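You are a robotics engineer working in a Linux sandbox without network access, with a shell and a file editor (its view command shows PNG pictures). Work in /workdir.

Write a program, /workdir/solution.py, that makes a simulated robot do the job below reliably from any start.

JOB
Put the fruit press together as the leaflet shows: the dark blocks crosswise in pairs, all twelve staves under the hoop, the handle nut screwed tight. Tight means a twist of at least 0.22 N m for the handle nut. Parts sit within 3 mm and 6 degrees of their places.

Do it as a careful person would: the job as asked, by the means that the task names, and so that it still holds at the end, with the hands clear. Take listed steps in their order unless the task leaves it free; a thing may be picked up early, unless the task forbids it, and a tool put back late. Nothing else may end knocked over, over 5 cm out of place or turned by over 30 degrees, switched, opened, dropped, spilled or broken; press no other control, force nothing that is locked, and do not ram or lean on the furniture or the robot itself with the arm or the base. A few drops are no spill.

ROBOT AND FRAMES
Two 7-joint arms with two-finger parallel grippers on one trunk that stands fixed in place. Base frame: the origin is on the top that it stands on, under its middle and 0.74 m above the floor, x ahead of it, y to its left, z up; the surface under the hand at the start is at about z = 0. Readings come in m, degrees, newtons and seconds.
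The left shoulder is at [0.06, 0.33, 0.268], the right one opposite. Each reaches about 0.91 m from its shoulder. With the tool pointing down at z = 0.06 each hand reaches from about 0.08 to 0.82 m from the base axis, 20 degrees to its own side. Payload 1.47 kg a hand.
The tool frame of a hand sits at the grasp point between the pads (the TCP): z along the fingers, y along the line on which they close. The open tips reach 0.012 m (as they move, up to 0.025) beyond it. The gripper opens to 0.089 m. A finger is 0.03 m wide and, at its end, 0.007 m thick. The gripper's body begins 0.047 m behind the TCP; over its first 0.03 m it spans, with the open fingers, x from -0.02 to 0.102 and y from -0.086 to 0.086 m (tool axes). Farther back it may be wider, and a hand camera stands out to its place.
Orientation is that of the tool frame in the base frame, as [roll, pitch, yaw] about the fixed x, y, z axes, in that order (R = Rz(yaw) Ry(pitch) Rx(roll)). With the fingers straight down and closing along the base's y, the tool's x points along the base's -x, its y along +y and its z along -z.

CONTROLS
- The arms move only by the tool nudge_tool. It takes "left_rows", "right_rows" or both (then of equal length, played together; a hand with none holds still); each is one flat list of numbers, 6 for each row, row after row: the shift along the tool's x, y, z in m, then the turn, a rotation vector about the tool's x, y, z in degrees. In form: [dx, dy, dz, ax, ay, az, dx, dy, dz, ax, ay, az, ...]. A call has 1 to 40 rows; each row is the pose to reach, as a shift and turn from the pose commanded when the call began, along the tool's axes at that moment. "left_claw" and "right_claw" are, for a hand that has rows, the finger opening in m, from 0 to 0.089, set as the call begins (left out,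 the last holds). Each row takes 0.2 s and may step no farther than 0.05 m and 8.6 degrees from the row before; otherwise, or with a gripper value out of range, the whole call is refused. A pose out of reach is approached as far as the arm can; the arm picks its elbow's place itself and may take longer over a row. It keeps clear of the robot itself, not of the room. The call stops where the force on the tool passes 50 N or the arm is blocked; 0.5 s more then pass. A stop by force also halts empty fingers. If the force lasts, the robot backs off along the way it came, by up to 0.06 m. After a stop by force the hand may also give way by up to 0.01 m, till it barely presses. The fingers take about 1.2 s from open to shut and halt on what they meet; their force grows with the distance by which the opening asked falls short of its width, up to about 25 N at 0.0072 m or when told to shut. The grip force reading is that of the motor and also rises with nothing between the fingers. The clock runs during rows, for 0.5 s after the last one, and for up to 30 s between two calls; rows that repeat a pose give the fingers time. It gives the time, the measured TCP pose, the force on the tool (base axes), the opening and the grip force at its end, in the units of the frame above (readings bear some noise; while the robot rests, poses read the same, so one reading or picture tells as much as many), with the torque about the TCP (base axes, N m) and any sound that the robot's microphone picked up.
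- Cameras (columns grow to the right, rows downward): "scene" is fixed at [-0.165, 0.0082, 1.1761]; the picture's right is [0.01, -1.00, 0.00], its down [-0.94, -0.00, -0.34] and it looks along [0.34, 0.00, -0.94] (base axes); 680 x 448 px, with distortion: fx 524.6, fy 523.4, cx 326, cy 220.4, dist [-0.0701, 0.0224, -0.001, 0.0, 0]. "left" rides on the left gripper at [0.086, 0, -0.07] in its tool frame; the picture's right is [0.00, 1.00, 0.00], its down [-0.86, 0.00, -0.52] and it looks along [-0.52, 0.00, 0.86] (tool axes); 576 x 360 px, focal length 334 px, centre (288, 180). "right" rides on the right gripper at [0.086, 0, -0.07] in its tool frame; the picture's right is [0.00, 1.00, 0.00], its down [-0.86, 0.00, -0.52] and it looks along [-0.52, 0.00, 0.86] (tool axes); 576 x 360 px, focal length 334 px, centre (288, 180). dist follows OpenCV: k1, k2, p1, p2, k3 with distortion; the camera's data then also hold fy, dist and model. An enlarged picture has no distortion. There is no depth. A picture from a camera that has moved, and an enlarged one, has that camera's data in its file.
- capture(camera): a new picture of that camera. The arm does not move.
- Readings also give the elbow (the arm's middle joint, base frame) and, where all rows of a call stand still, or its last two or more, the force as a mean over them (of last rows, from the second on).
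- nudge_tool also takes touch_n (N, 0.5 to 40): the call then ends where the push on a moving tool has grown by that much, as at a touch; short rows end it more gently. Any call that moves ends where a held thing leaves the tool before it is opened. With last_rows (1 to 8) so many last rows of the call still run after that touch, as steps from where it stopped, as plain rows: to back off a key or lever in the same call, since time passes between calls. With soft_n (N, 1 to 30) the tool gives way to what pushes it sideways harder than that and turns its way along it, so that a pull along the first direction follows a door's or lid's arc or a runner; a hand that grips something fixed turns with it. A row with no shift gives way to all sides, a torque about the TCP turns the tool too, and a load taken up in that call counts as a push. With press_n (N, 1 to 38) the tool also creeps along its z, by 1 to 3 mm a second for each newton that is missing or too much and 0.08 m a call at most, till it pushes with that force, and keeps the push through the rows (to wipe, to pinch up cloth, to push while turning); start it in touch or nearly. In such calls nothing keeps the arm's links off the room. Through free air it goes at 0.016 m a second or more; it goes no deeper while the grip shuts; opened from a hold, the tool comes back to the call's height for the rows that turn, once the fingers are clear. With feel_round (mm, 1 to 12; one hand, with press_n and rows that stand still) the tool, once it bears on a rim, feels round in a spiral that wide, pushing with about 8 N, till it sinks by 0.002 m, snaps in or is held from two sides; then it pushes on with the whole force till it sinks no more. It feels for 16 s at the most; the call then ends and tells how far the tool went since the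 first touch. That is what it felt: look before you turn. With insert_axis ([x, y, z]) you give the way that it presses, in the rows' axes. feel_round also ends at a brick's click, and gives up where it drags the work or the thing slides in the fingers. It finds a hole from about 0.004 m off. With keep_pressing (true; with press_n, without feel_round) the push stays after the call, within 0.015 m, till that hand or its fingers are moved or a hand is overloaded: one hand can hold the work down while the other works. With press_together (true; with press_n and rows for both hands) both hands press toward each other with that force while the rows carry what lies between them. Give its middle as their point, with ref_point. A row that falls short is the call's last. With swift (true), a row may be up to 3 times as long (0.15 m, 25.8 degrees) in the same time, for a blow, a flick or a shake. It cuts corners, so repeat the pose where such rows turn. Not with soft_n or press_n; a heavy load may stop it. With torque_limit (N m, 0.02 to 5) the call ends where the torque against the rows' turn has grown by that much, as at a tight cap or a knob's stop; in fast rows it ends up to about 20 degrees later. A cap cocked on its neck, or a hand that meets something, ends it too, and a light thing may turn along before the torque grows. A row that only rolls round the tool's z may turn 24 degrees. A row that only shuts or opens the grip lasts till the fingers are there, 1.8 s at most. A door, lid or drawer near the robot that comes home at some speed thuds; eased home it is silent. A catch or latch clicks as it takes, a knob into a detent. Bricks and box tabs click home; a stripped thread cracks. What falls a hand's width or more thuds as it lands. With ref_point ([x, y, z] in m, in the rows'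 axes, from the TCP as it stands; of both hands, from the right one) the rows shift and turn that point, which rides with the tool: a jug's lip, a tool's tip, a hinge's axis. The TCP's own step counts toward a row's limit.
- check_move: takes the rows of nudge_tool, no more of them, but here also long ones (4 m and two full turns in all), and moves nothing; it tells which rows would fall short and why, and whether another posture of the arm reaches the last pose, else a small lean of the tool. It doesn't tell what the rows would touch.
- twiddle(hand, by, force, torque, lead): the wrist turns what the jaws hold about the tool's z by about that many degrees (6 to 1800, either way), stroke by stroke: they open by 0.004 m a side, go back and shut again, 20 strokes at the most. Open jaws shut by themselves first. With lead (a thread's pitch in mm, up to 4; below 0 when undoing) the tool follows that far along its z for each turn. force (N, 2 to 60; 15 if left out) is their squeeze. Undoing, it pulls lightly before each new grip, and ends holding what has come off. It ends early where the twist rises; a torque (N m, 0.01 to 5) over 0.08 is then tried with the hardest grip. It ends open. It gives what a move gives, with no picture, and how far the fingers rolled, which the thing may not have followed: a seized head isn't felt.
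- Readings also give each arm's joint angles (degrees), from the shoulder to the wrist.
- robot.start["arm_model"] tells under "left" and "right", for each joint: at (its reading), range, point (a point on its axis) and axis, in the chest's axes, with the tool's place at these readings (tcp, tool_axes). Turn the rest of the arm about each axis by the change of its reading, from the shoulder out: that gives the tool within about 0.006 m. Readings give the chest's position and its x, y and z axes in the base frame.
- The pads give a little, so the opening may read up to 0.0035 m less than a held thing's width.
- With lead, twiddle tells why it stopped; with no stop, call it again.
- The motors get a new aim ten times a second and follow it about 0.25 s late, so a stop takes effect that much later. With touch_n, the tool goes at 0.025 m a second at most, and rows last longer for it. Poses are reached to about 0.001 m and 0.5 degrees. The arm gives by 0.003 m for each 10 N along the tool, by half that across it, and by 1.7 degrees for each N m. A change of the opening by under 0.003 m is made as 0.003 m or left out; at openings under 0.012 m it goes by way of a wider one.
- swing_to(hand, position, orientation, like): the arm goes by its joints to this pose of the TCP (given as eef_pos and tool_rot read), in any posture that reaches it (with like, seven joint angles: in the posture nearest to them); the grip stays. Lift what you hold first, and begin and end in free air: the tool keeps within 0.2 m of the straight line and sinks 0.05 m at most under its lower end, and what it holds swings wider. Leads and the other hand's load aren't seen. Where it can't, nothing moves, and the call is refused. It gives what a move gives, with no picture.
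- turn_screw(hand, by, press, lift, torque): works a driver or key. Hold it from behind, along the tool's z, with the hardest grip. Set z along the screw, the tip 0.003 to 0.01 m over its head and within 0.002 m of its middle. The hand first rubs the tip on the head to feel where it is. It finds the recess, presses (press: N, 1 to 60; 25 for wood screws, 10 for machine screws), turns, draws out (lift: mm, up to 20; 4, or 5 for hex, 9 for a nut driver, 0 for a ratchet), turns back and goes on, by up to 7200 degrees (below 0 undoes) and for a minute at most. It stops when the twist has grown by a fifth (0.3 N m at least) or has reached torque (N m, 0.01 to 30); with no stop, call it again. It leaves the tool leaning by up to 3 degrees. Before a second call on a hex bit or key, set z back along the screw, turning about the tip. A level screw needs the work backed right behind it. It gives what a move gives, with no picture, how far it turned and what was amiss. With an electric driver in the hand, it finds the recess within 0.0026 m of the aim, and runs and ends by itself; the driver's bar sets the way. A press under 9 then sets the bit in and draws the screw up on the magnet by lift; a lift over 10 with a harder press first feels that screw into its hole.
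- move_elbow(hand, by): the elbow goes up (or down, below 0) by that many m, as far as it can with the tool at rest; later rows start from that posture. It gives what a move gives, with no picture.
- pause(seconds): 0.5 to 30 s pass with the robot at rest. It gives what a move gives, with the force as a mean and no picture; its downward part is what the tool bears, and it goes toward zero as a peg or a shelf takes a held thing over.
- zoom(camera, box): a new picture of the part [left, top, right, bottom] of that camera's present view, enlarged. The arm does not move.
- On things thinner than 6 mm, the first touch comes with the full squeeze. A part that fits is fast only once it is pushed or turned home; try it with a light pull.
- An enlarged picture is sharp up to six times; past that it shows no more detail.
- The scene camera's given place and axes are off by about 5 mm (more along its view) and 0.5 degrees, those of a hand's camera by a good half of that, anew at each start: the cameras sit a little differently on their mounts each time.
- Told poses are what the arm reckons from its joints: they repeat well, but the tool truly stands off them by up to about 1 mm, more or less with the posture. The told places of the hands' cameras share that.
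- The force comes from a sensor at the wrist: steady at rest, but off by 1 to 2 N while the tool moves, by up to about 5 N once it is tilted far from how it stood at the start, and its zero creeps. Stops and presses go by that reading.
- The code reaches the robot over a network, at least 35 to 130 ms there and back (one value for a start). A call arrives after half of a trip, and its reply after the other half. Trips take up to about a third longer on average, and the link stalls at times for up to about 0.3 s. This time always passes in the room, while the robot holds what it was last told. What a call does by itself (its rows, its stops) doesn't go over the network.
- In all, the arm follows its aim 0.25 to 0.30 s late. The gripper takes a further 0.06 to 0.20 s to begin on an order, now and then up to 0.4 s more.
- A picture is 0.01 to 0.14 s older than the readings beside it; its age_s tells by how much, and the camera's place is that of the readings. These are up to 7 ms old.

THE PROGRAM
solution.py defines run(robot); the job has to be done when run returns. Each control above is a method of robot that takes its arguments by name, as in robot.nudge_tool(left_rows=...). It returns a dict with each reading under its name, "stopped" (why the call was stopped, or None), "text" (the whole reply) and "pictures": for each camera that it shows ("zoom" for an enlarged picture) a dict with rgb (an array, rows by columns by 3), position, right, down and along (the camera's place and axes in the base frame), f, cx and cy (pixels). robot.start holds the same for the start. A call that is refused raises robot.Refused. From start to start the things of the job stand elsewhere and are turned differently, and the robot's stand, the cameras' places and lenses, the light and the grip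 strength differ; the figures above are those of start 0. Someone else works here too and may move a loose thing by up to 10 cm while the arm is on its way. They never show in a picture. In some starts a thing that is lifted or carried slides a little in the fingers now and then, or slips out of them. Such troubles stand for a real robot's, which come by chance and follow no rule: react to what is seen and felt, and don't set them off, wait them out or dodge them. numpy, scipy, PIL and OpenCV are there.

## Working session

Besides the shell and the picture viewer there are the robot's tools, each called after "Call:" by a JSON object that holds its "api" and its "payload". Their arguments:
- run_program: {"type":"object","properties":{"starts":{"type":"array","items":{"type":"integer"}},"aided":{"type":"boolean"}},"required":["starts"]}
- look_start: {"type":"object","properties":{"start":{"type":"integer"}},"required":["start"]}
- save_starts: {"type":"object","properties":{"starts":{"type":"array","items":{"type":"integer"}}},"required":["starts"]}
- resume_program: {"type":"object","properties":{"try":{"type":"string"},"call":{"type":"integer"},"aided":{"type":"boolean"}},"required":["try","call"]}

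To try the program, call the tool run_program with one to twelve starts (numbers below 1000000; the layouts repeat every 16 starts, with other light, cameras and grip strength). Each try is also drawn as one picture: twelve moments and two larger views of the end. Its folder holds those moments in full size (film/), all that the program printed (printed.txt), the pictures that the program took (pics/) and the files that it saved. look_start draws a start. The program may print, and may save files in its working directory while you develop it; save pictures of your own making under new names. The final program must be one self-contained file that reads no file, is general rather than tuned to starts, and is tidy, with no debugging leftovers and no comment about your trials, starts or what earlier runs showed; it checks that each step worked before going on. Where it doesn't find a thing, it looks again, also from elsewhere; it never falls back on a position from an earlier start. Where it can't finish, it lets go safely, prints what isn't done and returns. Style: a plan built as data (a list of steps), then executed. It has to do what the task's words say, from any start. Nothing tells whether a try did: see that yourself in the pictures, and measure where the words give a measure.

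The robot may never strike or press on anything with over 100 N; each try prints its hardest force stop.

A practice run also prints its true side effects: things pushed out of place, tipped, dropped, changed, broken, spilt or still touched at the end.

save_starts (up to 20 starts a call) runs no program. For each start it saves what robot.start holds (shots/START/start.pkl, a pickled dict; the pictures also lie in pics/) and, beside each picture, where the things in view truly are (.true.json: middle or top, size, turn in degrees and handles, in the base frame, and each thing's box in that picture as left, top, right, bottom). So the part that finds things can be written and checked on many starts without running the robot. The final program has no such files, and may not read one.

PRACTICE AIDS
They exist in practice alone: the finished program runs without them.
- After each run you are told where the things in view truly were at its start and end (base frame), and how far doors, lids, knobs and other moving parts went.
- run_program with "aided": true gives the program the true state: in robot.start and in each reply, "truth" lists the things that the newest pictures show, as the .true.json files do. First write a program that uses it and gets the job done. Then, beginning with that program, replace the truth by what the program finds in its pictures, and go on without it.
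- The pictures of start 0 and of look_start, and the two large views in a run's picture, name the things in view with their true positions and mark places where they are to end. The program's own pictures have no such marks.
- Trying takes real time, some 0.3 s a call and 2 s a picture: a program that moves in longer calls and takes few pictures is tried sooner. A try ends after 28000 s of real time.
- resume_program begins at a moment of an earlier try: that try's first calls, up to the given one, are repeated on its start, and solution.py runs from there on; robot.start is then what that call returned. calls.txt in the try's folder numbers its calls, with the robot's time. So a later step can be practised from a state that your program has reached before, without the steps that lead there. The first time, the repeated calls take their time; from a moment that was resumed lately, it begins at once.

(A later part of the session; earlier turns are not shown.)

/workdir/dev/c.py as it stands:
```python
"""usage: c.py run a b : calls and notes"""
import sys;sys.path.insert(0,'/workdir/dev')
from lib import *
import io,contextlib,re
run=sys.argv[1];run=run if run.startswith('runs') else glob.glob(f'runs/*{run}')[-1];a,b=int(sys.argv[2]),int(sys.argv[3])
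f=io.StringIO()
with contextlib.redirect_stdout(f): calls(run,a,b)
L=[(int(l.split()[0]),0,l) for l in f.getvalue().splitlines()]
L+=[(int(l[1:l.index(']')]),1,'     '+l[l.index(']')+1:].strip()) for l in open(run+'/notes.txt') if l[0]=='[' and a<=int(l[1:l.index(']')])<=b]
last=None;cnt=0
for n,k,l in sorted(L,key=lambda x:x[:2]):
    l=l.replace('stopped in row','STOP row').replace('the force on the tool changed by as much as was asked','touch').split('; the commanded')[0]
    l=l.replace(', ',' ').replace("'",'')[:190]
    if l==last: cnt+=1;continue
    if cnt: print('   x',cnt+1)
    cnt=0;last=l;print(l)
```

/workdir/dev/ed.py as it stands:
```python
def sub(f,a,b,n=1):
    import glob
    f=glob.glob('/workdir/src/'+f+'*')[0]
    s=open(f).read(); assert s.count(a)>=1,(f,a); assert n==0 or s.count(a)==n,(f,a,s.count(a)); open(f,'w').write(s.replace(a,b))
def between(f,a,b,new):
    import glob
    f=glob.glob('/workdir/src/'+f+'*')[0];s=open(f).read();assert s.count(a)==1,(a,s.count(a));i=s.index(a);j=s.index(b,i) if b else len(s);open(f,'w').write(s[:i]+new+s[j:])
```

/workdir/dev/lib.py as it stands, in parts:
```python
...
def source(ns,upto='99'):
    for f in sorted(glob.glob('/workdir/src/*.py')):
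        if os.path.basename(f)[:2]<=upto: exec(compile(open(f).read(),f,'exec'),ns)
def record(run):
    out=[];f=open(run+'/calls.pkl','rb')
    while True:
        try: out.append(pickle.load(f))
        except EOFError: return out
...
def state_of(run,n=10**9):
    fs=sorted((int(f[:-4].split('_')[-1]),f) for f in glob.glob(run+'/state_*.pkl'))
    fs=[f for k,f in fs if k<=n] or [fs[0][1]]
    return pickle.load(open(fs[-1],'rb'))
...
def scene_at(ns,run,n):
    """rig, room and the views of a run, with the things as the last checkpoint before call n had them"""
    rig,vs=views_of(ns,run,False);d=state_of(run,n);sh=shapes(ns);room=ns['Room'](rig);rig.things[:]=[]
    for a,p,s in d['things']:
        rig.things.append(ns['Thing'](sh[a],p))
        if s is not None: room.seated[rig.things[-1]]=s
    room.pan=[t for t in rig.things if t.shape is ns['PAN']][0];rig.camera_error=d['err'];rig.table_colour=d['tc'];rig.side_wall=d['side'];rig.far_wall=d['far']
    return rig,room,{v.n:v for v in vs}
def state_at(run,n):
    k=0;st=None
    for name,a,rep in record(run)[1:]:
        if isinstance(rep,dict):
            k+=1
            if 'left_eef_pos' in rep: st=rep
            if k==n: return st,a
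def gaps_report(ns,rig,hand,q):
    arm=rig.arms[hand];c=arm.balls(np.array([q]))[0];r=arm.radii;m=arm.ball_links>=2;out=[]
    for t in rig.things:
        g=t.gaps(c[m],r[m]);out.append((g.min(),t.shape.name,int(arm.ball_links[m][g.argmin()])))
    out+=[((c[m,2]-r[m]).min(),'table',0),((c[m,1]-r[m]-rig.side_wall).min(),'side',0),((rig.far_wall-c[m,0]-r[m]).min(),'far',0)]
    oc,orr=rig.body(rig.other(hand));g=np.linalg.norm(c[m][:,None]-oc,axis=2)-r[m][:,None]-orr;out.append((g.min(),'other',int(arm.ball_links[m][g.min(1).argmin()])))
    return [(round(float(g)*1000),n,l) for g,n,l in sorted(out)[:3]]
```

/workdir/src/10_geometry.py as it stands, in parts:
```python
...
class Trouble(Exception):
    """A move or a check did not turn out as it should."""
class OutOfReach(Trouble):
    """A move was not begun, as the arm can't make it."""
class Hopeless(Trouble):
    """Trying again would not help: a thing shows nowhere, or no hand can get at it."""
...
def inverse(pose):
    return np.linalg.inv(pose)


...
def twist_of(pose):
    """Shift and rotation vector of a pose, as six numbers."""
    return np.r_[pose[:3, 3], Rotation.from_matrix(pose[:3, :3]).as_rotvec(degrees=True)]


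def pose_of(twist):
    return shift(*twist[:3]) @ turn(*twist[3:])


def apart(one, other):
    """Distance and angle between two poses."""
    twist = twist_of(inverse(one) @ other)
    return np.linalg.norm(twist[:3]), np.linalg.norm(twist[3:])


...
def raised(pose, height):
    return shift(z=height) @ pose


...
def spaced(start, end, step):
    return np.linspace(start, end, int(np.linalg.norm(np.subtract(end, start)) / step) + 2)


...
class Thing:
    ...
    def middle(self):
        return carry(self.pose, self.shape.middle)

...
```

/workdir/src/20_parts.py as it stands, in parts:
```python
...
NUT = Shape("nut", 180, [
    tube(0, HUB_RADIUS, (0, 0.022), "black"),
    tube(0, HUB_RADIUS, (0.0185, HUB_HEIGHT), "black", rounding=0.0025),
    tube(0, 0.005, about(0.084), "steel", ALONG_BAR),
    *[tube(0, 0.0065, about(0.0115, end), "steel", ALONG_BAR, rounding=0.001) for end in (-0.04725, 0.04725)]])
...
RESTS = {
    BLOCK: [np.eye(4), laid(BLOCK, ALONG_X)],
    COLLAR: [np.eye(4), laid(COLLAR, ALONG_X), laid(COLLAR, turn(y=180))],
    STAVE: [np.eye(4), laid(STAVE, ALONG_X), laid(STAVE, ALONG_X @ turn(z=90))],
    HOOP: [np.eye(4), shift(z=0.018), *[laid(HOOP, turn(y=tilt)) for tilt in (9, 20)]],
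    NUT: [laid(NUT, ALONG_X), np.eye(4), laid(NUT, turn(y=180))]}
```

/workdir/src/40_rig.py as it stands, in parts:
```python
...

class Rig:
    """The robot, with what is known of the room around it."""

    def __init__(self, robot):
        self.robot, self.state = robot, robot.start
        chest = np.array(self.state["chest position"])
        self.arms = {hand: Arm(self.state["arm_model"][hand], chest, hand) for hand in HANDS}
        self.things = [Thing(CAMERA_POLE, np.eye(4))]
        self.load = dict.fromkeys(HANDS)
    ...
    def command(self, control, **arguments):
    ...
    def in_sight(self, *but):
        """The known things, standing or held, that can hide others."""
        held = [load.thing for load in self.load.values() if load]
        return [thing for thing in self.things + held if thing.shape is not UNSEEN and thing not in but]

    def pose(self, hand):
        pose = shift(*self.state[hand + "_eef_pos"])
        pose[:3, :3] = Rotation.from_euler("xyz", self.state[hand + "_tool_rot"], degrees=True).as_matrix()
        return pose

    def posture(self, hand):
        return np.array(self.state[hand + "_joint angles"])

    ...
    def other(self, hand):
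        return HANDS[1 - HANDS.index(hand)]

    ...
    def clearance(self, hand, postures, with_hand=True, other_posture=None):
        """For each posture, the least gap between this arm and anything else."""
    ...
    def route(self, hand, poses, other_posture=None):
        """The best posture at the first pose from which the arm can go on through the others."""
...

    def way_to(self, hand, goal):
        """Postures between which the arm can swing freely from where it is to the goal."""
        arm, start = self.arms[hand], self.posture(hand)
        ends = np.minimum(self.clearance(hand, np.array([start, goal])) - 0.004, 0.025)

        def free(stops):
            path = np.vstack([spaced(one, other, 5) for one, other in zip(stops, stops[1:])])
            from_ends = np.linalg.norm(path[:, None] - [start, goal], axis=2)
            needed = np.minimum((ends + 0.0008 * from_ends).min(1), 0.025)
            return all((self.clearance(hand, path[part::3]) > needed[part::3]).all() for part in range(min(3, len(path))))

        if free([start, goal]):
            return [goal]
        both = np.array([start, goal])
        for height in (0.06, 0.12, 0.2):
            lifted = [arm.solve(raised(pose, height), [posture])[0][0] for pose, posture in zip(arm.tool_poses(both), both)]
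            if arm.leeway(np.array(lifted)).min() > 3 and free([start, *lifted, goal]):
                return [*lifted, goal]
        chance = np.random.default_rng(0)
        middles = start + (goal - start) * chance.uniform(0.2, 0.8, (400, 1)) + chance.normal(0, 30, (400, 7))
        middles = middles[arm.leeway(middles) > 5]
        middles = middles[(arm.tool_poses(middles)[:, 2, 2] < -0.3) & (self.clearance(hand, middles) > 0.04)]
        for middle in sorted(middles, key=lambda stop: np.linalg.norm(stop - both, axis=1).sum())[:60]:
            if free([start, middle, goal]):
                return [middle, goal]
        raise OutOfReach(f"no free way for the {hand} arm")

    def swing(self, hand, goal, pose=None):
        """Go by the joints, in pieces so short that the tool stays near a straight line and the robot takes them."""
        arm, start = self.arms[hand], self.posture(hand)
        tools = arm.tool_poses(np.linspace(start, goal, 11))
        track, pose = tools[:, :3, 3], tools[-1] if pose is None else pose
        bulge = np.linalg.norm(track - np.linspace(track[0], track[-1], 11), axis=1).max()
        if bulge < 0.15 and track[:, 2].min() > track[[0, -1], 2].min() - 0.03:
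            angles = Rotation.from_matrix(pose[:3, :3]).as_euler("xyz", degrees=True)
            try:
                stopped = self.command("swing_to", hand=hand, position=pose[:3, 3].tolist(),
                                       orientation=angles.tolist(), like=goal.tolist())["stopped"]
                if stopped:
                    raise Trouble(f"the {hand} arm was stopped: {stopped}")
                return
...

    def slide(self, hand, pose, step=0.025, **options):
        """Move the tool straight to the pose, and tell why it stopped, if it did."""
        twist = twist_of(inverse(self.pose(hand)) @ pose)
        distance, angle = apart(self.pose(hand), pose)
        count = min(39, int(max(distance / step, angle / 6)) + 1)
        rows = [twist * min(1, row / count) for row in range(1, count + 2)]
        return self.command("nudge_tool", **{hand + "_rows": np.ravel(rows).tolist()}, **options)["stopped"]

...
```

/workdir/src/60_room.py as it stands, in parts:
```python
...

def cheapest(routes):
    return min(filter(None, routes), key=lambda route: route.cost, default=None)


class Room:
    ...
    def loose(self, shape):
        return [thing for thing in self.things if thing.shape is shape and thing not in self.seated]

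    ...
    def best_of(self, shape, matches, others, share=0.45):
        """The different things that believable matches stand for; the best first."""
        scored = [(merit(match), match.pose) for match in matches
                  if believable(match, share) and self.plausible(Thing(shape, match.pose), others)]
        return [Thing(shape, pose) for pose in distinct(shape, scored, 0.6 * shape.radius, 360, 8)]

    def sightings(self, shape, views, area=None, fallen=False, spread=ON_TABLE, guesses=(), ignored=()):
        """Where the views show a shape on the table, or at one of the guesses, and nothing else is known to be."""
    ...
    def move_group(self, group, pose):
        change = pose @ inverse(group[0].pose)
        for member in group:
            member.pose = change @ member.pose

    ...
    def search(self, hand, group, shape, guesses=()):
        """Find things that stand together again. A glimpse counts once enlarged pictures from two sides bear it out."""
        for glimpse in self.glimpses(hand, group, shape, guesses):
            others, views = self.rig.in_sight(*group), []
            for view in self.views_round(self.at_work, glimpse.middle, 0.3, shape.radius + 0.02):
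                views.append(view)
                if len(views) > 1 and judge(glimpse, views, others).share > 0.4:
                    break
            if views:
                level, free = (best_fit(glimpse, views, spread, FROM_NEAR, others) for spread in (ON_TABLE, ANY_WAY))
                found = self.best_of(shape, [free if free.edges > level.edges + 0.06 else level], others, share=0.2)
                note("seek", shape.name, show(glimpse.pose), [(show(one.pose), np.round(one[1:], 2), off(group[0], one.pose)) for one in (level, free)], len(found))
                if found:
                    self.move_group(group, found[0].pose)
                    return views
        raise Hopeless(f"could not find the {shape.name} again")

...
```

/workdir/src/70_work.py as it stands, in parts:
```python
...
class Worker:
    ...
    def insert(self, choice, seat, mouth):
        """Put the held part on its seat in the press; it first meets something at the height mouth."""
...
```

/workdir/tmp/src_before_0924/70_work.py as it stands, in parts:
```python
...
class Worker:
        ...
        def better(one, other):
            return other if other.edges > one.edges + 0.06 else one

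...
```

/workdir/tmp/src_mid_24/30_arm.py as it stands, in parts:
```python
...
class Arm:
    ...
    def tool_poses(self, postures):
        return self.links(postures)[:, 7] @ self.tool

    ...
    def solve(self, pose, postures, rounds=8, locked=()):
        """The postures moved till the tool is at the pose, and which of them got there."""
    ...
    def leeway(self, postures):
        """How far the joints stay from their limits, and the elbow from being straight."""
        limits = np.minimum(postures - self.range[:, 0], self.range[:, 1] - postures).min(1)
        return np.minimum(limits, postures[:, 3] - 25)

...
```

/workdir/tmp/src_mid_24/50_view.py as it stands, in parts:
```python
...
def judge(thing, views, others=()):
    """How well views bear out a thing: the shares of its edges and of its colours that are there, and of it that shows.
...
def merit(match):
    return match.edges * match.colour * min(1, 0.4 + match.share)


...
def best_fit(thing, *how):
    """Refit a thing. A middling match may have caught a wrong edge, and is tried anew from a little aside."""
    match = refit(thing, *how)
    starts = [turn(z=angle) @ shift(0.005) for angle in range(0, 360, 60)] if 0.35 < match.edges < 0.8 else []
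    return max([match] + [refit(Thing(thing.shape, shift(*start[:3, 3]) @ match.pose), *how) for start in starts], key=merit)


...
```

```bash
cd /workdir && export OMP_NUM_THREADS=1 OPENBLAS_NUM_THREADS=1 && cat > tmp/t6.py <<'E'
import sys;sys.path.insert(0,'/workdir/dev')
from lib import *
def note(*a): print(*a)
source(globals())
run='runs/025_start52'
rig,room,vs=scene_at(globals(),run,233)
for n in (232,233,234,235,236):
    st,a=state_at(run,n);h='left'
    if 'like' in a: print(n,np.round(a['like']),np.round(a['position'],3),gaps_report(globals(),rig,h,a['like']),rig.clearance(h,np.array([a['like']])))
    rig.state=st;print('   at',rig.posture(h),rig.posture('right'))
print('refusals')
for run in sorted(glob.glob('runs/02[1-6]*')):
    n=0;prev=None;rig=None
    for name,k,rep in record(run):
        if isinstance(rep,str) and name=='swing_to':
            if rig is None: rig,room,vs=scene_at(globals(),run,n)
            rig.state=prev;h=k['hand'];q0=rig.posture(h);l=np.array(k['like']);arm=rig.arms[h]
            T=arm.tool_poses(np.linspace(q0,l,5));tw=twist_of(inverse(T[0])@T[-1]);d=np.max([apart(T[i],T[0]@pose_of(tw*i/4)) for i in (1,2,3)],axis=0)
            print(run[5:],n,h[0],q0.round(),l.round(),d.round(3),rig.clearance(h,np.linspace(q0,l,5)).round(3),gaps_report(globals(),rig,h,l)[:2],rep[-60:])
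        if isinstance(rep,dict):
            n+=1
            if 'left_eef_pos' in rep: prev=rep
E
python3 tmp/t6.py 2>&1 | head -150
```

```text
232 [ 74. -30.   0. 138.  10.  58. -35.] [ 0.141 -0.044  0.296] [(72, 'pole', 3), (170, 'other', 6), (223, 'table', 0)] [0.0535]
   at [ 71.9 -30.    1.3 138.   10.6  58.5 -35.9] [-34.7 -21.6  30.4 110.   10.8  88.9  -6.2]
   at [ 71.9 -30.    1.3 138.   10.6  58.5 -35.9] [-34.7 -21.6  30.4 110.   10.8  88.9  -6.2]
234 [ 96. -62. -14. 131.   7.  50. -78.] [0.119 0.017 0.589] [(70, 'pole', 5), (223, 'table', 0), (265, 'pan', 2)] [0.0489]
   at [  36.5  -28.1    0.3   99.8 -123.8  -77.5   61.4] [-34.8 -21.6  30.4 110.   10.8  88.9  -6.2]
235 [ 60. -22.   0. 119. -61. -11.   9.] [ 0.23  -0.176  0.624] [(111, 'pole', 6), (159, 'other', 6), (223, 'table', 0)] [0.0125]
   at [  56.8  -17.4    4.6   99.  -138.6  -13.1   89.6] [-34.8 -21.6  30.4 110.   10.8  88.9  -6.2]
236 [ 70. -16.   2. 119. -68.  21.  23.] [ 0.248 -0.207  0.507] [(63, 'pole', 6), (107, 'other', 6), (223, 'table', 0)] [-0.0071]
   at [ 67.1 -16.5   4.5 118.8 -67.   20.1  22.7] [-34.8 -21.6  30.4 110.   10.8  88.9  -6.2]
refusals
023_start45 464 l [ 70.  59.  -1.  50. -46.  53.  82.] [  64.   56.    0.   58.  -16.   38. -151.] [  0.009 178.92 ] [0.043 0.038 0.038 0.043 0.054] [(62, 'pole', 5), (64, 'leaflet', 5)] it found no way there; nothing moved
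023_start48 45 l [  53.  -17.   -1.  137.   30.   88. -136.] [ 63.  -7.   3. 126. -47.  53.  93.] [ 0.073 52.372] [0.109 0.095 0.064 0.06  0.061] [(123, 'pole', 4), (132, 'other', 6)] it found no way there; nothing moved
025_start52 50 l [ -14.  -36.  -30.  148.   15.   89. -129.] [ 57. -26.   3. 138. -33.  89. 126.] [ 0.049 62.13 ] [0.068 0.065 0.06  0.06  0.061] [(61, 'pole', 4), (143, 'leaflet', 6)] it found no way there; nothing moved
026_start52 52 l [ -14.  -37.  -30.  148.   15.   89. -128.] [ 57. -26.   3. 138. -33.  89. 126.] [ 0.05  61.864] [0.066 0.064 0.061 0.06  0.06 ] [(61, 'pole', 4), (142, 'leaflet', 6)] it found no way there; nothing moved
026_start52 248 l [  69.   -3.    4.  123.   30.   73. -119.] [ 47. -19.   0. 130. -20.  92. 141.] [  0.027 177.043] [0.036 0.045 0.105 0.063 0.061] [(106, 'leaflet', 6), (175, 'pole', 4)] it found no way there; nothing moved
026_start52 249 l [ 55. -12.   6. 126.   6.  82.  10.] [ 47. -19.   0. 130. -20.  92. 141.] [0.008 6.39 ] [0.105 0.066 0.064 0.06  0.061] [(106, 'leaflet', 6), (175, 'pole', 4)] it found no way there; nothing moved
026_start56 807 r [  20.  -36.   -2.  166.   39.   78. -135.] [ 37.  -4.  -0. 142.  25.  82.  24.] [ 0.009 12.782] [0.062 0.072 0.072 0.066 0.066] [(92, 'leaflet', 6), (111, 'hoop', 6)] it found no way there; nothing moved
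026_start60 744 r [ 43.  -7.  34. 135.  -8.  86. -12.] [   8.  -11.   34.  143.   31.   81. -155.] [ 0.021 20.956] [0.065 0.066 0.065 0.065 0.071] [(74, 'leaflet', 6), (101, 'hoop', 6)] it found no way there; nothing moved
```

```bash
cd /workdir && export OMP_NUM_THREADS=1 OPENBLAS_NUM_THREADS=1 && python3 dev/c.py 026_start52 722 745 | cut -c1-200; cat > tmp/t6.py <<'E'
import sys;sys.path.insert(0,'/workdir/dev')
from lib import *
def note(*a): print(*a)
source(globals())
for run,n,h in (('runs/026_start52',738,'left'),('runs/026_start56',838,'right')):
    rig,room,vs=scene_at(globals(),run,n);rig.state=state_at(run,n)[0];goal=state_of(run,n)['park'][h][3]
    q=rig.posture(h);print(run,q,goal.round(),rig.posture(rig.other(h)),rig.pose(h)[:3,3])
    for t in np.linspace(0,1,11):
        p=q+(goal-q)*t;print(round(t,1),rig.clearance(h,p[None]).round(3),gaps_report(globals(),rig,h,p),rig.arms[h].tool_poses(p[None])[0,:3,3].round(2))
E
python3 tmp/t6.py 2>&1 | head -150;python3 dev/c.py 026_start56 830 842 | cut -c1-200
```

```text
722 swing l  [0.3229 -0.2984 0.2264] [-178.1 -44.9 -60.7] F [0.8 -0.7 -3.5] w 0.0313 1323.9 
723 swing l  [0.3021 -0.2394 0.0904] [167.1 -6.5 13.2] F [0.5 -0.5 -3.6] w 0.0313 1326.2 
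724 swing l  [0.311 -0.2656 0.2079] [179.8 30.9 89.9] F [0.5 -0.8 -3.6] w 0.0313 1328.4 
725 swing l  [0.3109 -0.266 0.1474] [-179.9 31.2 89.9] F [0.7 -0.6 -3.4] w 0.0313 1329.7 
726 capture l
     in hand (-3.1 0.7 4.9 | -0.8 3.7 0.0) [0.72 0.95 0.43] T?
727 nudge l {touch_n: 4} [0.3106 -0.2663 0.0412] [179.6 34.5 89.7] F [0.7 -0.5 -3.5] w 0.0313 1336.2 
728 nudge l  [0.3106 -0.2677 0.0415] [179.6 34.5 89.7] F [0.8 -0.5 -3.6] w 0.0313 1337.2 
729 nudge l  [0.3099 -0.2671 0.0406] [179.5 35.1 89.2] F [0.7 -0.6 -3.6] w 0.0313 1338.3 
730 nudge l  [0.3106 -0.2677 0.0408] [-180.0 34.7 90.0] F [0.7 -0.5 -3.6] w 0.0313 1339.4 
731 nudge l {touch_n: 5} [0.311 -0.2673 0.0291] [179.5 34.9 89.7] F [0.9 -0.4 -2.8] w 0.0313 1341.3 STOP row 6 (left hand): touch
     lower (0.0 0.8 0.3 | 0.1 -0.2 0.2) [ 0.9 -0.4 -2.8] (0 0)
732 nudge l {left_claw: 0.044} [0.311 -0.2675 0.029] [179.5 34.9 89.7] F [0.9 -0.3 -1.5] w 0.0437 1342.8 
733 nudge l  [0.3109 -0.2515 0.031] [179.5 34.9 89.7] F [0.6 -0.6 -1.0] w 0.0437 1345.4 
734 nudge l  [0.311 -0.2283 0.0643] [179.5 34.9 89.7] F [0.6 -0.6 -1.1] w 0.0437 1347.1 
735 nudge l  [0.3107 -0.2277 0.1939] [179.5 34.9 89.7] F [0.5 -0.6 -1.0] w 0.0437 1349.2 
     == nut left 1.19 0
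736 swing l  [0.3112 -0.2807 0.1265] [179.9 0.0 0.1] F [0.6 -0.3 -0.9] w 0.0437 1352.9 
737 zoom l
     examine nut (-7.5 -0.1 -0.0 | 0.0 0.0 3.1) [0.57 1.   1.  ]
     TROUBLE the nut is not where it was
738 nudge l  [0.311 -0.2806 0.1905] [179.9 0.0 0.0] F [0.6 -0.5 -1.0] w 0.0437 1354.8 
     TROUBLE no free way for the left arm
runs/026_start52 [67.4 41.4  0.4 63.9 -0.3 74.6 67.8] [-23.  -7. -45.  97.  -5.  88. -68.] [-34.8 -21.8  30.5 110.1  11.1  88.9  -6.3] [ 0.311  -0.2806  0.1905]
0.0 [0.005] [(20, 'other', 6), (127, 'pole', 3), (131, 'side', 0)] [ 0.31 -0.28  0.19]
0.1 [-0.018] [(-3, 'other', 6), (61, 'pole', 5), (176, 'leaflet', 5)] [ 0.43 -0.2   0.22]
0.2 [0.06] [(62, 'pole', 5), (102, 'leaflet', 6), (115, 'other', 6)] [ 0.53 -0.08  0.25]
0.3 [0.028] [(64, 'pole', 4), (77, 'leaflet', 6), (108, 'far', 0)] [0.6  0.05 0.28]
0.4 [-0.005] [(62, 'pole', 4), (67, 'leaflet', 6), (74, 'far', 0)] [0.63 0.19 0.31]
0.5 [-0.003] [(70, 'leaflet', 6), (73, 'pole', 4), (73, 'far', 0)] [0.63 0.33 0.33]
0.6 [0.033] [(60, 'pole', 4), (106, 'far', 0), (144, 'leaflet', 6)] [0.59 0.46 0.35]
0.7 [0.088] [(88, 'pole', 4), (168, 'far', 0), (177, 'hoop', 2)] [0.52 0.57 0.37]
0.8 [0.079] [(79, 'pole', 4), (166, 'hoop', 2), (167, 'pan', 2)] [0.43 0.67 0.38]
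0.9 [0.062] [(62, 'pole', 4), (155, 'hoop', 2), (158, 'pan', 2)] [0.32 0.73 0.38]
1.0 [0.073] [(73, 'pole', 4), (146, 'hoop', 2), (150, 'pan', 2)] [0.2  0.76 0.38]
runs/026_start56 [ 61.1 -32.1   1.2 150.7   2.5  58.8 -33.9] [-15. -39.   0. 126.  -0.  93. -15.] [-16.2 -12.6 -30.5 103.2  -6.4  87.8 -45.7] [ 0.201  -0.0494  0.2049]
0.0 [0.051] [(51, 'side', 0), (73, 'pole', 3), (198, 'hoop', 6)] [ 0.2  -0.05  0.21]
0.1 [0.047] [(47, 'side', 0), (60, 'pole', 4), (205, 'hoop', 6)] [ 0.24 -0.07  0.22]
0.2 [0.046] [(46, 'side', 0), (66, 'pole', 3), (199, 'nut', 2)] [ 0.27 -0.1   0.24]
0.3 [0.048] [(48, 'side', 0), (65, 'pole', 4), (193, 'nut', 2)] [ 0.3  -0.13  0.26]
0.4 [0.054] [(54, 'side', 0), (187, 'nut', 2), (199, 'pole', 2)] [ 0.32 -0.17  0.28]
0.5 [0.061] [(61, 'pole', 6), (62, 'side', 0), (182, 'nut', 2)] [ 0.34 -0.2   0.29]
0.6 [0.06] [(61, 'pole', 6), (74, 'side', 0), (177, 'nut', 2)] [ 0.35 -0.25  0.31]
0.7 [0.062] [(62, 'pole', 6), (88, 'side', 0), (173, 'nut', 2)] [ 0.35 -0.29  0.33]
0.8 [0.075] [(82, 'pole', 5), (105, 'side', 0), (170, 'nut', 2)] [ 0.35 -0.33  0.35]
0.9 [0.063] [(63, 'pole', 5), (101, 'side', 0), (167, 'nut', 2)] [ 0.34 -0.37  0.36]
1.0 [0.07] [(70, 'pole', 5), (78, 'side', 0), (165, 'nut', 2)] [ 0.32 -0.4   0.38]
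830 nudge r {right_claw: 0.044} [0.1767 -0.1045 0.0731] [176.1 -44.9 4.9] F [-0.7 0.1 -0.8] w 0.0445 1419.8 
831 nudge r  [0.1765 -0.1043 0.1952] [176.2 -44.9 4.9] F [-0.5 0.0 -1.2] w 0.0445 1421.7 
832 swing r  [0.3207 -0.087 0.2604] [145.9 -25.8 39.8] F [-0.7 -0.2 -0.7] w 0.0445 1424.2 
833 swing r  [0.2643 -0.0649 0.2809] [179.9 -3.3 24.9] F [0.1 0.2 -0.5] w 0.0445 1426.0 
834 capture r
835 swing r  [0.2594 -0.0839 0.205] [179.9 -3.2 24.9] F [-0.1 0.3 -0.5] w 0.0445 1428.9 
836 zoom r
837 swing r  [0.201 -0.0494 0.2049] [179.9 -3.0 94.8] F [0.0 0.5 -0.3] w 0.0445 1431.3 
838 zoom r
     seek nut (227.2 -102.5 15.0 | 119.1 16.1 -119.1) [((226.2 -103.0 15.2 | 119.0 16.2 -119.0) array([0.74 0.97 1.  ]) T?) ((225.1 -102.5 16.4 | 119.8 13.3 -112.3) array([0.8  0.95 1.  ]) T
     == shift nut right 4.78 0 3 (-21.6 0.0 23.4 | 0.0 135.0 0.0) (197.0 -108.8 3.3 | 11.0 11.0 -89.5)
     TROUBLE no free way for the right arm
839 swing r  [0.196 -0.0128 0.2813] [179.8 -3.0 94.7] F [0.3 0.2 -0.4] w 0.0445 1436.1 
840 capture r
841 swing r  [0.2199 -0.0527 0.2053] [-179.6 -3.1 74.6] F [0.2 0.3 -0.3] w 0.0445 1438.8 
842 zoom r
```

```bash
cd /workdir && grep -h -A6 "== nut" runs/0{19,2}*/notes.txt | grep -E "examine nut|== nut" | awk '/== nut/{printf "\n"; next}{printf "%s ", $0}' | sed 's/examine nut//g' | cut -c1-170 | tail -50
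```

```text
[531]  (-0.9 1.4 0.1 | 0.0 0.0 -1.0) [0.47 0.82 1.  ] 
[537]  (-0.2 0.8 -0.2 | -0.0 0.1 0.0) [0.82 0.87 1.  ] [540]  (0.1 -0.3 -0.3 | -0.1 -0.0 0.2) [0.84 0.99 0.84] 
[513]  (-0.2 -0.9 -0.1 | -0.0 0.0 -0.6) [0.45 0.86 1.  ] 
[529]  (0.6 -0.5 -0.2 | -0.2 -0.0 -0.3) [0.79 0.94 1.  ] [532]  (0.4 -0.0 -0.4 | -0.1 -0.1 0.3) [0.87 1.   0.81] 
[499]  (0.8 1.2 -0.0 | -0.1 0.1 -0.3) [0.36 0.76 1.  ] 
[507]  (2.5 -1.0 -0.2 | -0.1 0.0 -2.7) [0.82 0.98 1.  ] [510]  (0.3 0.2 -0.0 | -0.2 -0.0 0.0) [0.9  0.98 0.82] 
[473]  (-1.9 -0.3 0.0 | 0.1 0.0 1.5) [0.5  0.92 1.  ] 
[481]  (2.1 2.0 -0.0 | 0.0 -0.0 -1.7) [0.56 0.94 1.  ] 
[489]  (1.6 1.4 -0.2 | 0.1 -0.1 2.5) [0.84 0.92 1.  ] [492]  (0.1 0.7 -0.2 | -0.1 -0.0 -0.1) [0.88 0.99 0.76] 
[533]  (-1.6 0.5 -0.1 | -0.1 -0.0 -0.1) [0.86 0.97 1.  ] [536]  (-0.1 -1.2 -0.2 | 0.0 -0.2 0.0) [0.9  0.98 0.77] 
[563]  (0.4 -0.3 -0.0 | -0.1 0.1 1.7) [0.44 0.96 1.  ] 
[569]  (-0.0 0.5 -0.2 | -0.0 0.0 0.2) [0.81 0.96 1.  ] [572]  (0.0 -0.1 -0.6 | -0.3 0.1 0.2) [0.88 0.99 0.85] 
[503]  (-0.0 0.2 0.0 | 0.1 0.0 -0.3) [0.48 0.72 1.  ] 
[509]  (-0.7 0.2 -0.2 | -0.2 0.0 -0.3) [0.84 0.91 1.  ] [512]  (-0.3 -0.4 -0.0 | -0.1 -0.0 0.2) [0.89 1.   0.75] 
[734]  (-5.4 -1.6 -0.2 | -0.3 0.1 1.0) [0.8 1.  1. ] [737]  (0.1 -0.3 -0.2 | 0.0 -0.1 0.1) [0.86 0.94 0.81] 
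[610]  (5.1 -0.9 -0.1 | -0.1 -0.1 1.1) [0.82 0.9  1.  ] [613]  (-0.0 -0.3 -0.3 | -0.1 0.1 -0.1) [0.87 0.98 0.76] 
[630]  (0.1 -0.3 -0.1 | -0.0 -0.1 -0.0) [0.87 0.75 1.  ] [633]  (0.1 -0.3 -0.2 | -0.2 0.1 0.0) [0.91 0.95 0.76] 
[773]  (-4.0 -0.4 -0.1 | -0.1 0.1 1.9) [0.79 0.85 1.  ] [776]  (-0.2 -0.4 -0.6 | -0.1 0.1 0.3) [0.87 0.99 0.85] 
[737]  (-7.5 -0.1 -0.0 | 0.0 0.0 3.1) [0.57 1.   1.  ] 
[870]  (5.7 0.3 -0.2 | -0.0 0.0 -2.3) [0.86 0.92 1.  ] [873]  (0.0 -0.3 0.0 | -0.1 -0.0 0.1) [0.87 0.95 0.8 ] 
[787]  (-0.7 -0.5 -0.1 | -0.2 0.0 -0.1) [0.87 0.95 1.  ] [790]  (-0.3 -0.6 -0.1 | -0.0 -0.2 0.1) [0.86 1.   0.81] 
[928]  (-3.8 -1.4 -0.2 | -0.1 -0.0 -4.1) [0.79 0.94 1.  ] [931]  (0.1 -0.2 -0.3 | -0.2 0.2 0.1) [0.9  0.96 0.8 ] 
[993]  (7.2 -0.4 -0.1 | 0.0 -0.0 1.0) [0.84 0.92 1.  ] [996]  (0.2 -0.5 -0.2 | -0.2 0.0 0.1) [0.89 0.98 0.8 ] 
[694]  (-2.8 -0.3 -0.2 | -0.1 -0.0 -0.4) [0.83 0.93 1.  ] [697]  (0.0 -0.6 -0.2 | -0.1 -0.2 0.3) [0.88 0.98 0.85] 
[757]  (6.8 -1.3 -0.1 | -0.0 -0.1 -0.2) [0.69 0.88 1.  ] [760]  (0.5 0.1 -0.3 | -0.1 0.1 3.1) [0.9  0.96 0.79] 
[804]  (0.2 -0.4 -0.2 | -0.2 -0.0 -0.2) [0.83 0.91 1.  ] [807]  (-0.1 -0.2 -0.1 | -0.2 -0.2 0.3) [0.88 0.97 0.85] grep: runs/019*/notes.txt: No such file or directory
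```

```bash
cd /workdir && python3 dev/c.py 026_start57 753 800 | cut -c1-330 | grep -v "^[0-9]* \(swing\|nudge\)"
```

```text
754 capture r
     in hand (1.0 -0.4 0.4 | 0.2 0.2 -0.0) [0.8 1.  1. ] T?
     lower (-0.9 -0.2 2.0 | -0.2 0.2 0.1) [-0.5 -0.3 -2.2] (0 0)
765 capture r
767 zoom r
769 zoom r
     seek nut (369.5 -295.2 44.0 | -145.0 106.6 -0.0) [((369.8 -294.2 43.9 | 143.2 -109.1 -0.0) array([0.52 0.75 1.  ]) T?) ((368.0 -294.0 40.5 | 142.8 -109.1 -0.9) array([0.62 0.76 1.  ]) T
     == shift nut right 1.39 0 16 (-13.5 0.0 2.2 | 0.0 60.0 0.0) (383.6 -306.7 15.0 | -100.8 41.8 100.8)
771 zoom r
     examine nut (2.9 -0.2 -0.0 | 0.2 0.0 1.8) [0.64 0.99 1.  ]
     TROUBLE the right hand met something: STOP row 10 (right hand): touch
777 capture r
779 capture r
781 capture r
783 zoom r
785 zoom r
     seek nut (370.4 -307.3 0.0 | -0.0 0.0 102.8) [((369.8 -307.3 -0.2 | -0.1 0.0 103.0) array([0.81 0.93 1.  ]) T?) ((370.1 -308.0 -0.8 | -1.1 0.7 103.0) array([0.83 0.93 1.  ]) T?)] 1
     == nut right 0.47 0
787 zoom r
     examine nut (-0.7 -0.5 -0.1 | -0.2 0.0 -0.1) [0.87 0.95 1.  ]
790 capture r
     examine nut (-0.3 -0.6 -0.1 | -0.0 -0.2 0.1) [0.86 1.   0.81]
796 capture r
     in hand (-0.0 -0.6 -0.3 | 0.0 0.3 0.0) [0.87 0.94 0.79] T?
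     pan (-0.6 -0.7 -0.0 | -0.0 -0.0 0.0) [0.76 1.   0.61]
```

```bash
cd /workdir && export OMP_NUM_THREADS=1 OPENBLAS_NUM_THREADS=1 && cp -r src tmp/src_before_28 && cat > tmp/e.py <<'E'
import sys;sys.path.insert(0,'/workdir/dev')
from ed import *
between('60','''            if views:
                level, free''','''        raise Hopeless(f"could not find the {shape.name} again")''','''            near = glimpse.middle[:2] + [[-0.02], [0.02]]
            rivals = self.sightings(shape, views, near, True, ignored=group)[:3] if shape in RESTS else []
            found = self.best_of(shape, [close_fit(thing, views, others) for thing in [glimpse, *rivals] if views], others, share=0.2)
            note("seek", shape.name, show(glimpse.pose), len(rivals), [(show(one.pose), np.round(judge(one, views, others)[1:], 2), off(group[0], one.pose)) for one in found])
            if found:
                self.move_group(group, found[0].pose)
                return views
''')
sub('60','''def cheapest(routes):''','''def close_fit(thing, views, others):
    """Fit a thing to enlarged views. It stays as it rests, unless another way fits clearly better."""
    level, free = (best_fit(thing, views, spread, FROM_NEAR, others) for spread in (ON_TABLE, ANY_WAY))
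    return free if free.edges > level.edges + 0.06 else level


def cheapest(routes):''')
between('40','''    def way_to(self''','''    def slide(self''','''    def way_to(self, hand, goal):
        """Postures between which the arm can swing freely from where it is to the goal."""
        arm, start = self.arms[hand], self.posture(hand)
        both = np.array([start, goal])
        ends = np.minimum(self.clearance(hand, both) - 0.004, 0.025)

        def free(*stops):
            path = np.vstack([spaced(one, other, 5) for one, other in zip(stops, stops[1:])])
            needed = np.minimum((ends + 0.0008 * np.linalg.norm(path[:, None] - both, axis=2)).min(1), 0.025)
            return all((self.clearance(hand, path[part::3]) > needed[part::3]).all() for part in range(min(3, len(path))))

        if free(start, goal):
            return [goal]
        for height in (0.06, 0.12, 0.2):
            lifted = [arm.solve(raised(pose, height), [posture])[0][0] for pose, posture in zip(arm.tool_poses(both), both)]
            if arm.leeway(np.array(lifted)).min() > 3 and free(start, *lifted, goal):
                return [*lifted, goal]
        chance = np.random.default_rng(0)
        stops = start + (goal - start) * chance.uniform(-0.2, 1.2, (1500, 1)).clip(0, 1)
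        stops += chance.normal(0, 1, stops.shape) * chance.choice((6, 15, 30), (len(stops), 1))
        stops = stops[(arm.leeway(stops) > 5) & (arm.tool_poses(stops)[:, 2, 2] < -0.3)]
        way = link_up(start, goal, (stop for stop in stops if self.clearance(hand, stop[None])[0] > 0.03), free)
        if way is None:
            raise OutOfReach(f"no free way for the {hand} arm")
        note("linked", np.round(way))
        return way

    def swing(self, hand, goal, pose=None):
        """Go by the joints, in pieces so short that the tool moves nearly straight. Tell whether the arm kept to them."""
        arm, start = self.arms[hand], self.posture(hand)
        first, *between, last = arm.tool_poses(np.linspace(start, goal, 5))
        twist = twist_of(inverse(first) @ last)
        bulge, sway = np.max([apart(tool, first @ pose_of(twist * part / 4)) for part, tool in enumerate(between, 1)], axis=0)
        if bulge < 0.035 and sway < 4:
            target = last if pose is None else pose
            angles = Rotation.from_matrix(target[:3, :3]).as_euler("xyz", degrees=True)
            try:
                stopped = self.command("swing_to", hand=hand, position=target[:3, 3].tolist(),
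                                       orientation=angles.tolist(), like=goal.tolist())["stopped"]
                if stopped:
                    raise Trouble(f"the {hand} arm was stopped: {stopped}")
                return np.abs(self.posture(hand) - goal)[3:].max() < 15
            except OutOfReach:
                note("refused", start.round(), goal.round())
                if np.abs(goal - start).max() < 30:
                    raise
        return self.swing(hand, (start + goal) / 2) and self.swing(hand, goal, pose)

    def travel(self, route):
        """Go to the first pose of a route. If the arm takes another posture on the way, go on from that one."""
        if route is None:
            raise OutOfReach("a place is out of reach")
        for _ in range(3):
            *stops, goal = self.way_to(route.hand, route.posture)
            if all(self.swing(route.hand, stop) for stop in stops) and self.swing(route.hand, goal, route.poses[0]):
                return
            note("TROUBLE", "astray")
        raise OutOfReach(f"the {route.hand} arm does not take the posture")

''')
sub('40','''class Rig:''','''def link_up(start, goal, stops, free):
    """A way through some of the stops whose every leg is free, or None. It grows from both ends till they meet."""
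    sides = [[start]], [[goal]]
    for stop in stops:
        links = []
        for side in sides:
            nearest = sorted(side[1:], key=lambda way: np.linalg.norm(way[-1] - stop))[:2]
            links.append(next((way + [stop] for way in side[:1] + nearest if free(way[-1], stop)), None))
            side.extend(filter(None, links[-1:]))
        if all(links):
            return links[0][1:] + links[1][-2::-1]
    return None


class Rig:''')
E
python3 tmp/e.py && cat > tmp/t6.py <<'E'
import sys;sys.path.insert(0,'/workdir/dev')
from lib import *
def note(*a): print(*a)
show=lambda p:str(twist_of(p).round(3));off=lambda *a:''
source(globals())
run,n,h='runs/026_start52',738,'left'
rig,room,vs=scene_at(globals(),run,n);rig.state=state_at(run,n)[0];goal=state_of(run,n)['park'][h][3]
t=time.time();w=rig.way_to(h,goal);print(time.time()-t,rig.arms[h].tool_poses(np.array(w))[:,:3,3])
run='runs/026_start57'
rig,room,vs=scene_at(globals(),run,769);nut=room.loose(NUT)[0]
g=Thing(NUT,pose_of([.3695,-.2952,.044,-145,106.6,0]));views=[vs[767],vs[769]];others=rig.in_sight(nut)
t=time.time();r=room.sightings(NUT,views,g.middle[:2]+[[-.02],[.02]],True,ignored=[nut]);print(time.time()-t)
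for x in [g]+r[:3]:
    m=close_fit(x,views,others);print(show(x.pose),show(m.pose),np.round(m[1:],2),merit(m))
print(time.time()-t)
E
python3 tmp/t6.py
```

```text
linked [[ 67.  49.   7.  66.  -2.  85.  58.]
 [ 81.  26. -27.  92.   4.  66.  48.]
 [-23.  -7. -45.  97.  -5.  88. -68.]]
3.000321865081787 [[ 0.2339 -0.2284  0.0918]
 [ 0.3819 -0.1494  0.1908]
 [ 0.2     0.7578  0.38  ]]
1.1352479457855225
[   0.37    -0.295    0.044 -145.     106.6     -0.   ] [   0.368   -0.294    0.041  142.999 -108.848   -1.054] [0.63 0.76 1.  ] 0.4765537187525754
[ 0.368 -0.294 -0.    -0.01  -0.006 91.968] [ 0.368 -0.294 -0.    -0.012 -0.025 91.902] [0.81 0.69 1.  ] 0.5574466689500162
2.5187199115753174
```

```bash
cd /workdir && python3 dev/c.py 026_start58 548 566 | cut -c1-260; echo; python3 dev/c.py 026_start58 615 645 | cut -c1-260
```

```text
548 swing r  [0.5161 0.0481 0.5612] [151.7 -42.4 88.8] F [0.1 0.5 0.3] w 0.0199 1006.2 
549 swing r  [0.4604 0.0042 0.2818] [-180.0 -3.2 95.9] F [-0.1 0.3 -0.2] w 0.0199 1008.3 
550 capture r
551 swing r  [0.4141 0.0169 0.1952] [-180.0 -3.2 95.9] F [0.2 0.4 0.0] w 0.0199 1011.0 
552 zoom r
553 swing r  [0.3628 -0.0272 0.195] [179.8 -3.1 165.8] F [0.0 0.5 -0.2] w 0.0199 1013.3 
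554 zoom r
     seek stave (426.3 -90.9 5.0 | -74.9 65.5 74.9) [((426.9 -89.8 4.7 | -75.1 65.4 75.0) array([0.95 1.   1.  ]) T[0.4 0.9 -0.1 tilt 90/90]) ((427.0 -90.0 4.8 | -75.7 65.1 74.2) array([0.94
     == shift stave left 1.38 0 3 (-24.5 0.0 76.1 | 0.0 135.0 0.0) (387.0 92.7 0.0 | 0.0 0.0 45.0)
555 swing r  [0.4565 -0.4042 0.2908] [-179.3 -1.0 83.4] F [0.2 0.6 -0.2] w 0.0199 1019.9 
556 swing r  [0.2008 -0.6538 0.3799] [179.9 0.1 0.0] F [0.3 0.4 0.0] w 0.0199 1022.4 
557 nudge l {left_claw: 0.036000000000000004} [0.3199 0.2058 0.3795] [180.0 0.0 -179.8] F [-0.4 -0.1 0.0] w 0.0361 1024.2 
558 swing l  [0.4072 0.0486 0.0926] [-179.8 -45.1 -82.0] F [-0.7 -0.6 -0.1] w 0.0361 1026.8 
559 zoom l
     examine stave (-0.2 -2.4 -1.1 | -0.4 0.2 0.0) [0.98 0.94 1.  ]
560 nudge l  [0.4142 0.0165 0.0605] [-179.9 -45.1 -82.1] F [-1.2 -0.5 -0.4] w 0.0361 1028.3 
561 nudge l {touch_n: 8} [0.42 -0.0135 0.0346] [-179.1 -45.3 -82.5] F [-1.3 -0.1 0.8] w 0.0361 1030.9 STOP row 10 (left hand): touch
     TROUBLE the left hand met something: STOP row 10 (left hand): touch
562 nudge l  [0.4204 -0.0127 0.194] [-179.2 -45.3 -82.4] F [-0.7 -0.4 -0.1] w 0.0361 1033.1 
563 swing l  [0.4023 -0.1354 0.2811] [180.0 -3.3 -102.4] F [-0.4 -0.3 -0.2] w 0.0361 1035.5 
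564 capture l
565 swing l  [0.4078 -0.0985 0.1957] [179.9 -3.3 -102.3] F [-0.5 -0.2 0.0] w 0.0361 1037.7 
566 zoom l

615 nudge l  [0.5286 -0.128 0.1305] [179.9 -0.4 -87.0] F [-0.9 0.1 -0.3] w 0.0101 1124.2 
616 nudge l  [0.5283 -0.1281 0.2355] [180.0 -0.5 -87.5] F [-0.6 -0.1 -0.1] w 0.0101 1126.0 
617 swing l  [0.5278 -0.1287 0.2954] [179.9 -0.5 -87.5] F [-0.5 -0.1 -0.2] w 0.0101 1127.2 
618 swing l  [0.2937 -0.2714 0.3281] [179.9 0.0 -89.4] F [-0.7 0.0 -0.8] w 0.0101 1128.5 
619 swing l  [0.2949 -0.2717 0.2692] [179.8 0.2 -89.3] F [-0.8 -0.2 0.2] w 0.0101 1129.8 
620 capture l
     in hand (0.5 -0.3 -0.5 | -0.1 -0.0 0.1) [0.98 0.87 0.65] T[1.2 -1.2 -0.1 tilt 1/1]
     pan (-0.5 0.0 0.1 | -0.0 0.0 -0.1) [0.78 0.98 0.51]
621 nudge l  [0.2934 -0.2692 0.2667] [-179.6 -0.6 -89.8] F [-0.5 -0.2 -0.2] w 0.0101 1131.2 
622 nudge l  [0.2934 -0.2709 0.2674] [179.7 -0.5 -89.3] F [-0.4 -0.2 0.0] w 0.0101 1132.2 
623 nudge l  [0.2936 -0.2697 0.2675] [-179.7 -0.1 -89.8] F [-0.5 -0.2 0.0] w 0.0101 1133.2 
624 nudge l {touch_n: 4} [0.2926 -0.2699 0.1504] [179.9 -0.5 -89.6] F [-0.7 -0.2 0.0] w 0.0101 1138.7 
625 nudge l  [0.2938 -0.2699 0.1504] [179.9 -0.5 -89.6] F [-0.6 0.0 -0.1] w 0.0101 1139.7 
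626 nudge l {touch_n: 5} [0.2939 -0.2705 0.1302] [179.9 -0.5 -89.6] F [-0.6 -0.1 0.9] w 0.0101 1141.9 STOP row 8 (left hand): touch
     lower (0.2 -0.7 -0.2 | -0.1 0.1 -0.0) [-0.6 -0.1  0.9] (0 0)
627 nudge l {left_claw: 0.02} [0.2939 -0.2705 0.1301] [179.9 -0.5 -89.6] F [-0.7 -0.3 0.3] w 0.0199 1143.1 
628 nudge l  [0.2936 -0.2706 0.1926] [179.9 -0.5 -89.6] F [-0.5 -0.1 0.0] w 0.0199 1144.5 
629 capture l
     pan (0.0 -0.1 -0.1 | -0.0 0.0 -0.0) [0.78 1.   0.46]
     placed (0.1 -1.2 0.4 | -0.0 -0.0 0.2) [0.93 0.57 1.  ] T[1.1 -0.9 -0.1 tilt 0/0]
630 swing l  [0.3163 -0.2934 0.2376] [179.9 -6.0 -44.8] F [-0.7 -0.2 0.0] w 0.0199 1146.9 
631 zoom l
     pan (-0.6 0.3 0.4 | -0.1 0.1 0.1) [0.8  0.94 0.39]
     placed (-0.3 0.0 -0.7 | 0.1 0.1 1.0) [0.92 0.29 0.92] T[0.6 -0.7 0.5 tilt 0/0]
     TROUBLE the stave is off its seat
632 swing l  [0.3206 0.206 0.3799] [-179.8 0.2 179.9] F [-0.3 0.0 0.0] w 0.0199 1151.4 
633 swing r  [0.3904 -0.2713 0.2807] [180.0 -3.0 -0.1] F [0.3 0.2 0.1] w 0.0199 1154.6 
634 capture r
635 swing r  [0.3502 -0.2707 0.27] [179.9 -3.1 -0.1] F [0.2 0.4 -0.2] w 0.0199 1156.5 
636 zoom r
637 swing r  [0.3119 -0.2157 0.2707] [179.7 -2.9 70.0] F [0.1 0.3 -0.3] w 0.0199 1158.7 
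638 zoom r
     seek stave (291.9 -270.4 30.0 | -0.0 -0.0 -0.1) [((292.1 -270.3 29.7 | 0.0 0.1 0.8) array([0.93 0.8  0.91]) T[-0.8 -0.3 -0.3 tilt 0/0]) ((291.9 -270.3 29.3 | 0.1 0.1 0.9) array([0.92 0.
     == stave right 1.19 0
639 nudge r {right_claw: 0.03} [0.312 -0.2158 0.2706] [179.8 -2.9 69.9] F [0.2 0.2 -0.3] w 0.03 1162.2 
640 swing r  [0.2922 -0.2703 0.219] [180.0 -0.1 90.8] F [0.2 0.3 0.0] w 0.03 1164.4 
641 zoom r
     examine stave (0.2 -1.0 0.1 | -0.2 -0.1 -0.4) [0.96 1.   1.  ]
642 nudge r  [0.2926 -0.2699 0.1736] [-179.8 -0.1 90.3] F [0.1 0.4 -0.1] w 0.03 1165.7 
643 nudge r {touch_n: 8} [0.2918 -0.2696 0.1289] [-179.7 -0.1 90.8] F [0.0 0.4 0.1] w 0.03 1168.3 
644 zoom r
     examine stave (-0.3 0.0 0.1 | -0.2 0.0 0.3) [0.97 0.92 1.  ]
645 nudge r {right_claw: 0.0} [0.2921 -0.2695 0.1291] [180.0 -0.1 90.8] F [1.1 0.4 0.0] w 0.0101 1170.0 
```

```bash
cd /workdir && python3 dev/c.py 026_start60 760 800 | cut -c1-260 | grep -v "^[0-9]* swing"
```

```text
760 capture r
     examine nut (0.5 0.1 -0.3 | -0.1 0.1 3.1) [0.9  0.96 0.79]
761 nudge r {right_claw: 0.0} [0.1522 -0.0849 0.0362] [179.7 -0.3 89.7] F [-0.7 0.1 0.5] w 0.0312 1296.7 
762 nudge r  [0.1515 -0.0857 0.0622] [-179.7 -0.2 89.7] F [0.0 0.3 -2.4] w 0.0312 1298.3 
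763 nudge r  [0.152 -0.0855 0.1663] [-179.8 0.4 89.8] F [0.1 0.3 -2.2] w 0.0312 1300.1 
765 nudge r  [0.3394 0.1193 0.2065] [-179.9 0.0 -149.7] F [-0.2 0.1 -2.2] w 0.0312 1304.6 
766 capture r
     in hand (0.1 -0.3 -0.4 | 0.0 0.0 -0.0) [0.88 0.89 0.78] T?
     pan (-1.1 -0.4 -0.0 | 0.0 -0.0 0.0) [0.69 1.   0.66]
768 capture r
770 zoom r
772 zoom r
     seek pan (309.5 79.7 -0.1 | 0.1 0.0 0.9) [((310.0 79.8 -0.5 | 0.3 -0.0 -6.0) array([0.61 1.   0.74]) T[-8.0 -1.3 -1.0 tilt 0/0]) ((309.9 80.0 -0.8 | 0.4 -0.1 -1.1) array([0.64 1.   0.74
776 nudge r  [0.3392 0.1196 0.2064] [180.0 -0.1 -150.0] F [-0.3 0.2 -2.1] w 0.0312 1330.8 
777 capture r
     in hand (0.2 -0.2 0.1 | -0.1 0.0 0.0) [0.83 0.91 0.75] T?
     pan (-0.0 -0.6 -0.0 | -0.0 -0.0 0.0) [0.7  1.   0.69]
779 capture r
781 zoom r
783 zoom r
     seek pan (309.3 79.3 -0.1 | 0.1 0.1 1.0) [((309.9 80.2 -0.8 | 0.3 -0.2 -9.4) array([0.63 1.   0.74]) T[-8.2 -1.5 -1.3 tilt 0/0]) ((310.1 80.1 -1.0 | 0.4 -0.1 -1.5) array([0.65 1.   0.74
     TROUBLE the pan does not show
785 capture r
     in hand (-0.5 0.2 -0.0 | 0.1 -0.1 -0.2) [0.92 1.   0.7 ] T?
786 nudge r {touch_n: 4} [0.1969 -0.1063 0.0493] [179.5 -0.3 -92.8] F [-0.2 0.2 -2.1] w 0.0312 1355.7 
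787 nudge r  [0.198 -0.1061 0.0488] [179.5 -0.3 -93.4] F [-0.4 0.2 -2.0] w 0.0312 1356.7 
788 nudge r  [0.1965 -0.1068 0.0488] [180.0 -0.2 -92.8] F [-0.4 0.4 -2.1] w 0.0312 1357.7 
789 nudge r  [0.1978 -0.1068 0.0493] [179.5 -0.4 -93.3] F [-0.2 0.3 -2.1] w 0.0312 1358.7 
790 nudge r {touch_n: 5} [0.197 -0.1064 0.0364] [179.6 0.1 -92.8] F [-0.3 0.2 -2.0] w 0.0312 1360.4 STOP row 6 (right hand): touch
     lower (-0.4 0.4 -0.5 | 0.3 0.0 0.2) [-0.3  0.2 -2. ] (0 0)
791 nudge r {right_claw: 0.042} [0.197 -0.1063 0.0363] [179.6 0.1 -92.8] F [-0.5 0.2 0.5] w 0.0416 1361.6 
792 nudge r  [0.1977 -0.1062 0.0763] [179.7 0.2 -92.8] F [-0.5 0.4 0.4] w 0.0416 1363.2 
793 nudge r  [0.1976 -0.1064 0.1907] [179.7 0.2 -92.8] F [-0.4 0.2 0.2] w 0.0416 1365.1 
795 capture r
797 zoom r
799 zoom r
     seek nut (196.3 -105.6 0.0 | 0.0 -0.0 0.7) [((196.9 -105.2 -0.3 | 0.0 0.0 0.4) array([0.77 0.74 1.  ]) T?) ((196.6 -105.0 -1.0 | 0.3 0.4 0.5) array([0.77 0.75 1.  ]) T?)] 1
     == nut left 1.16 0
```

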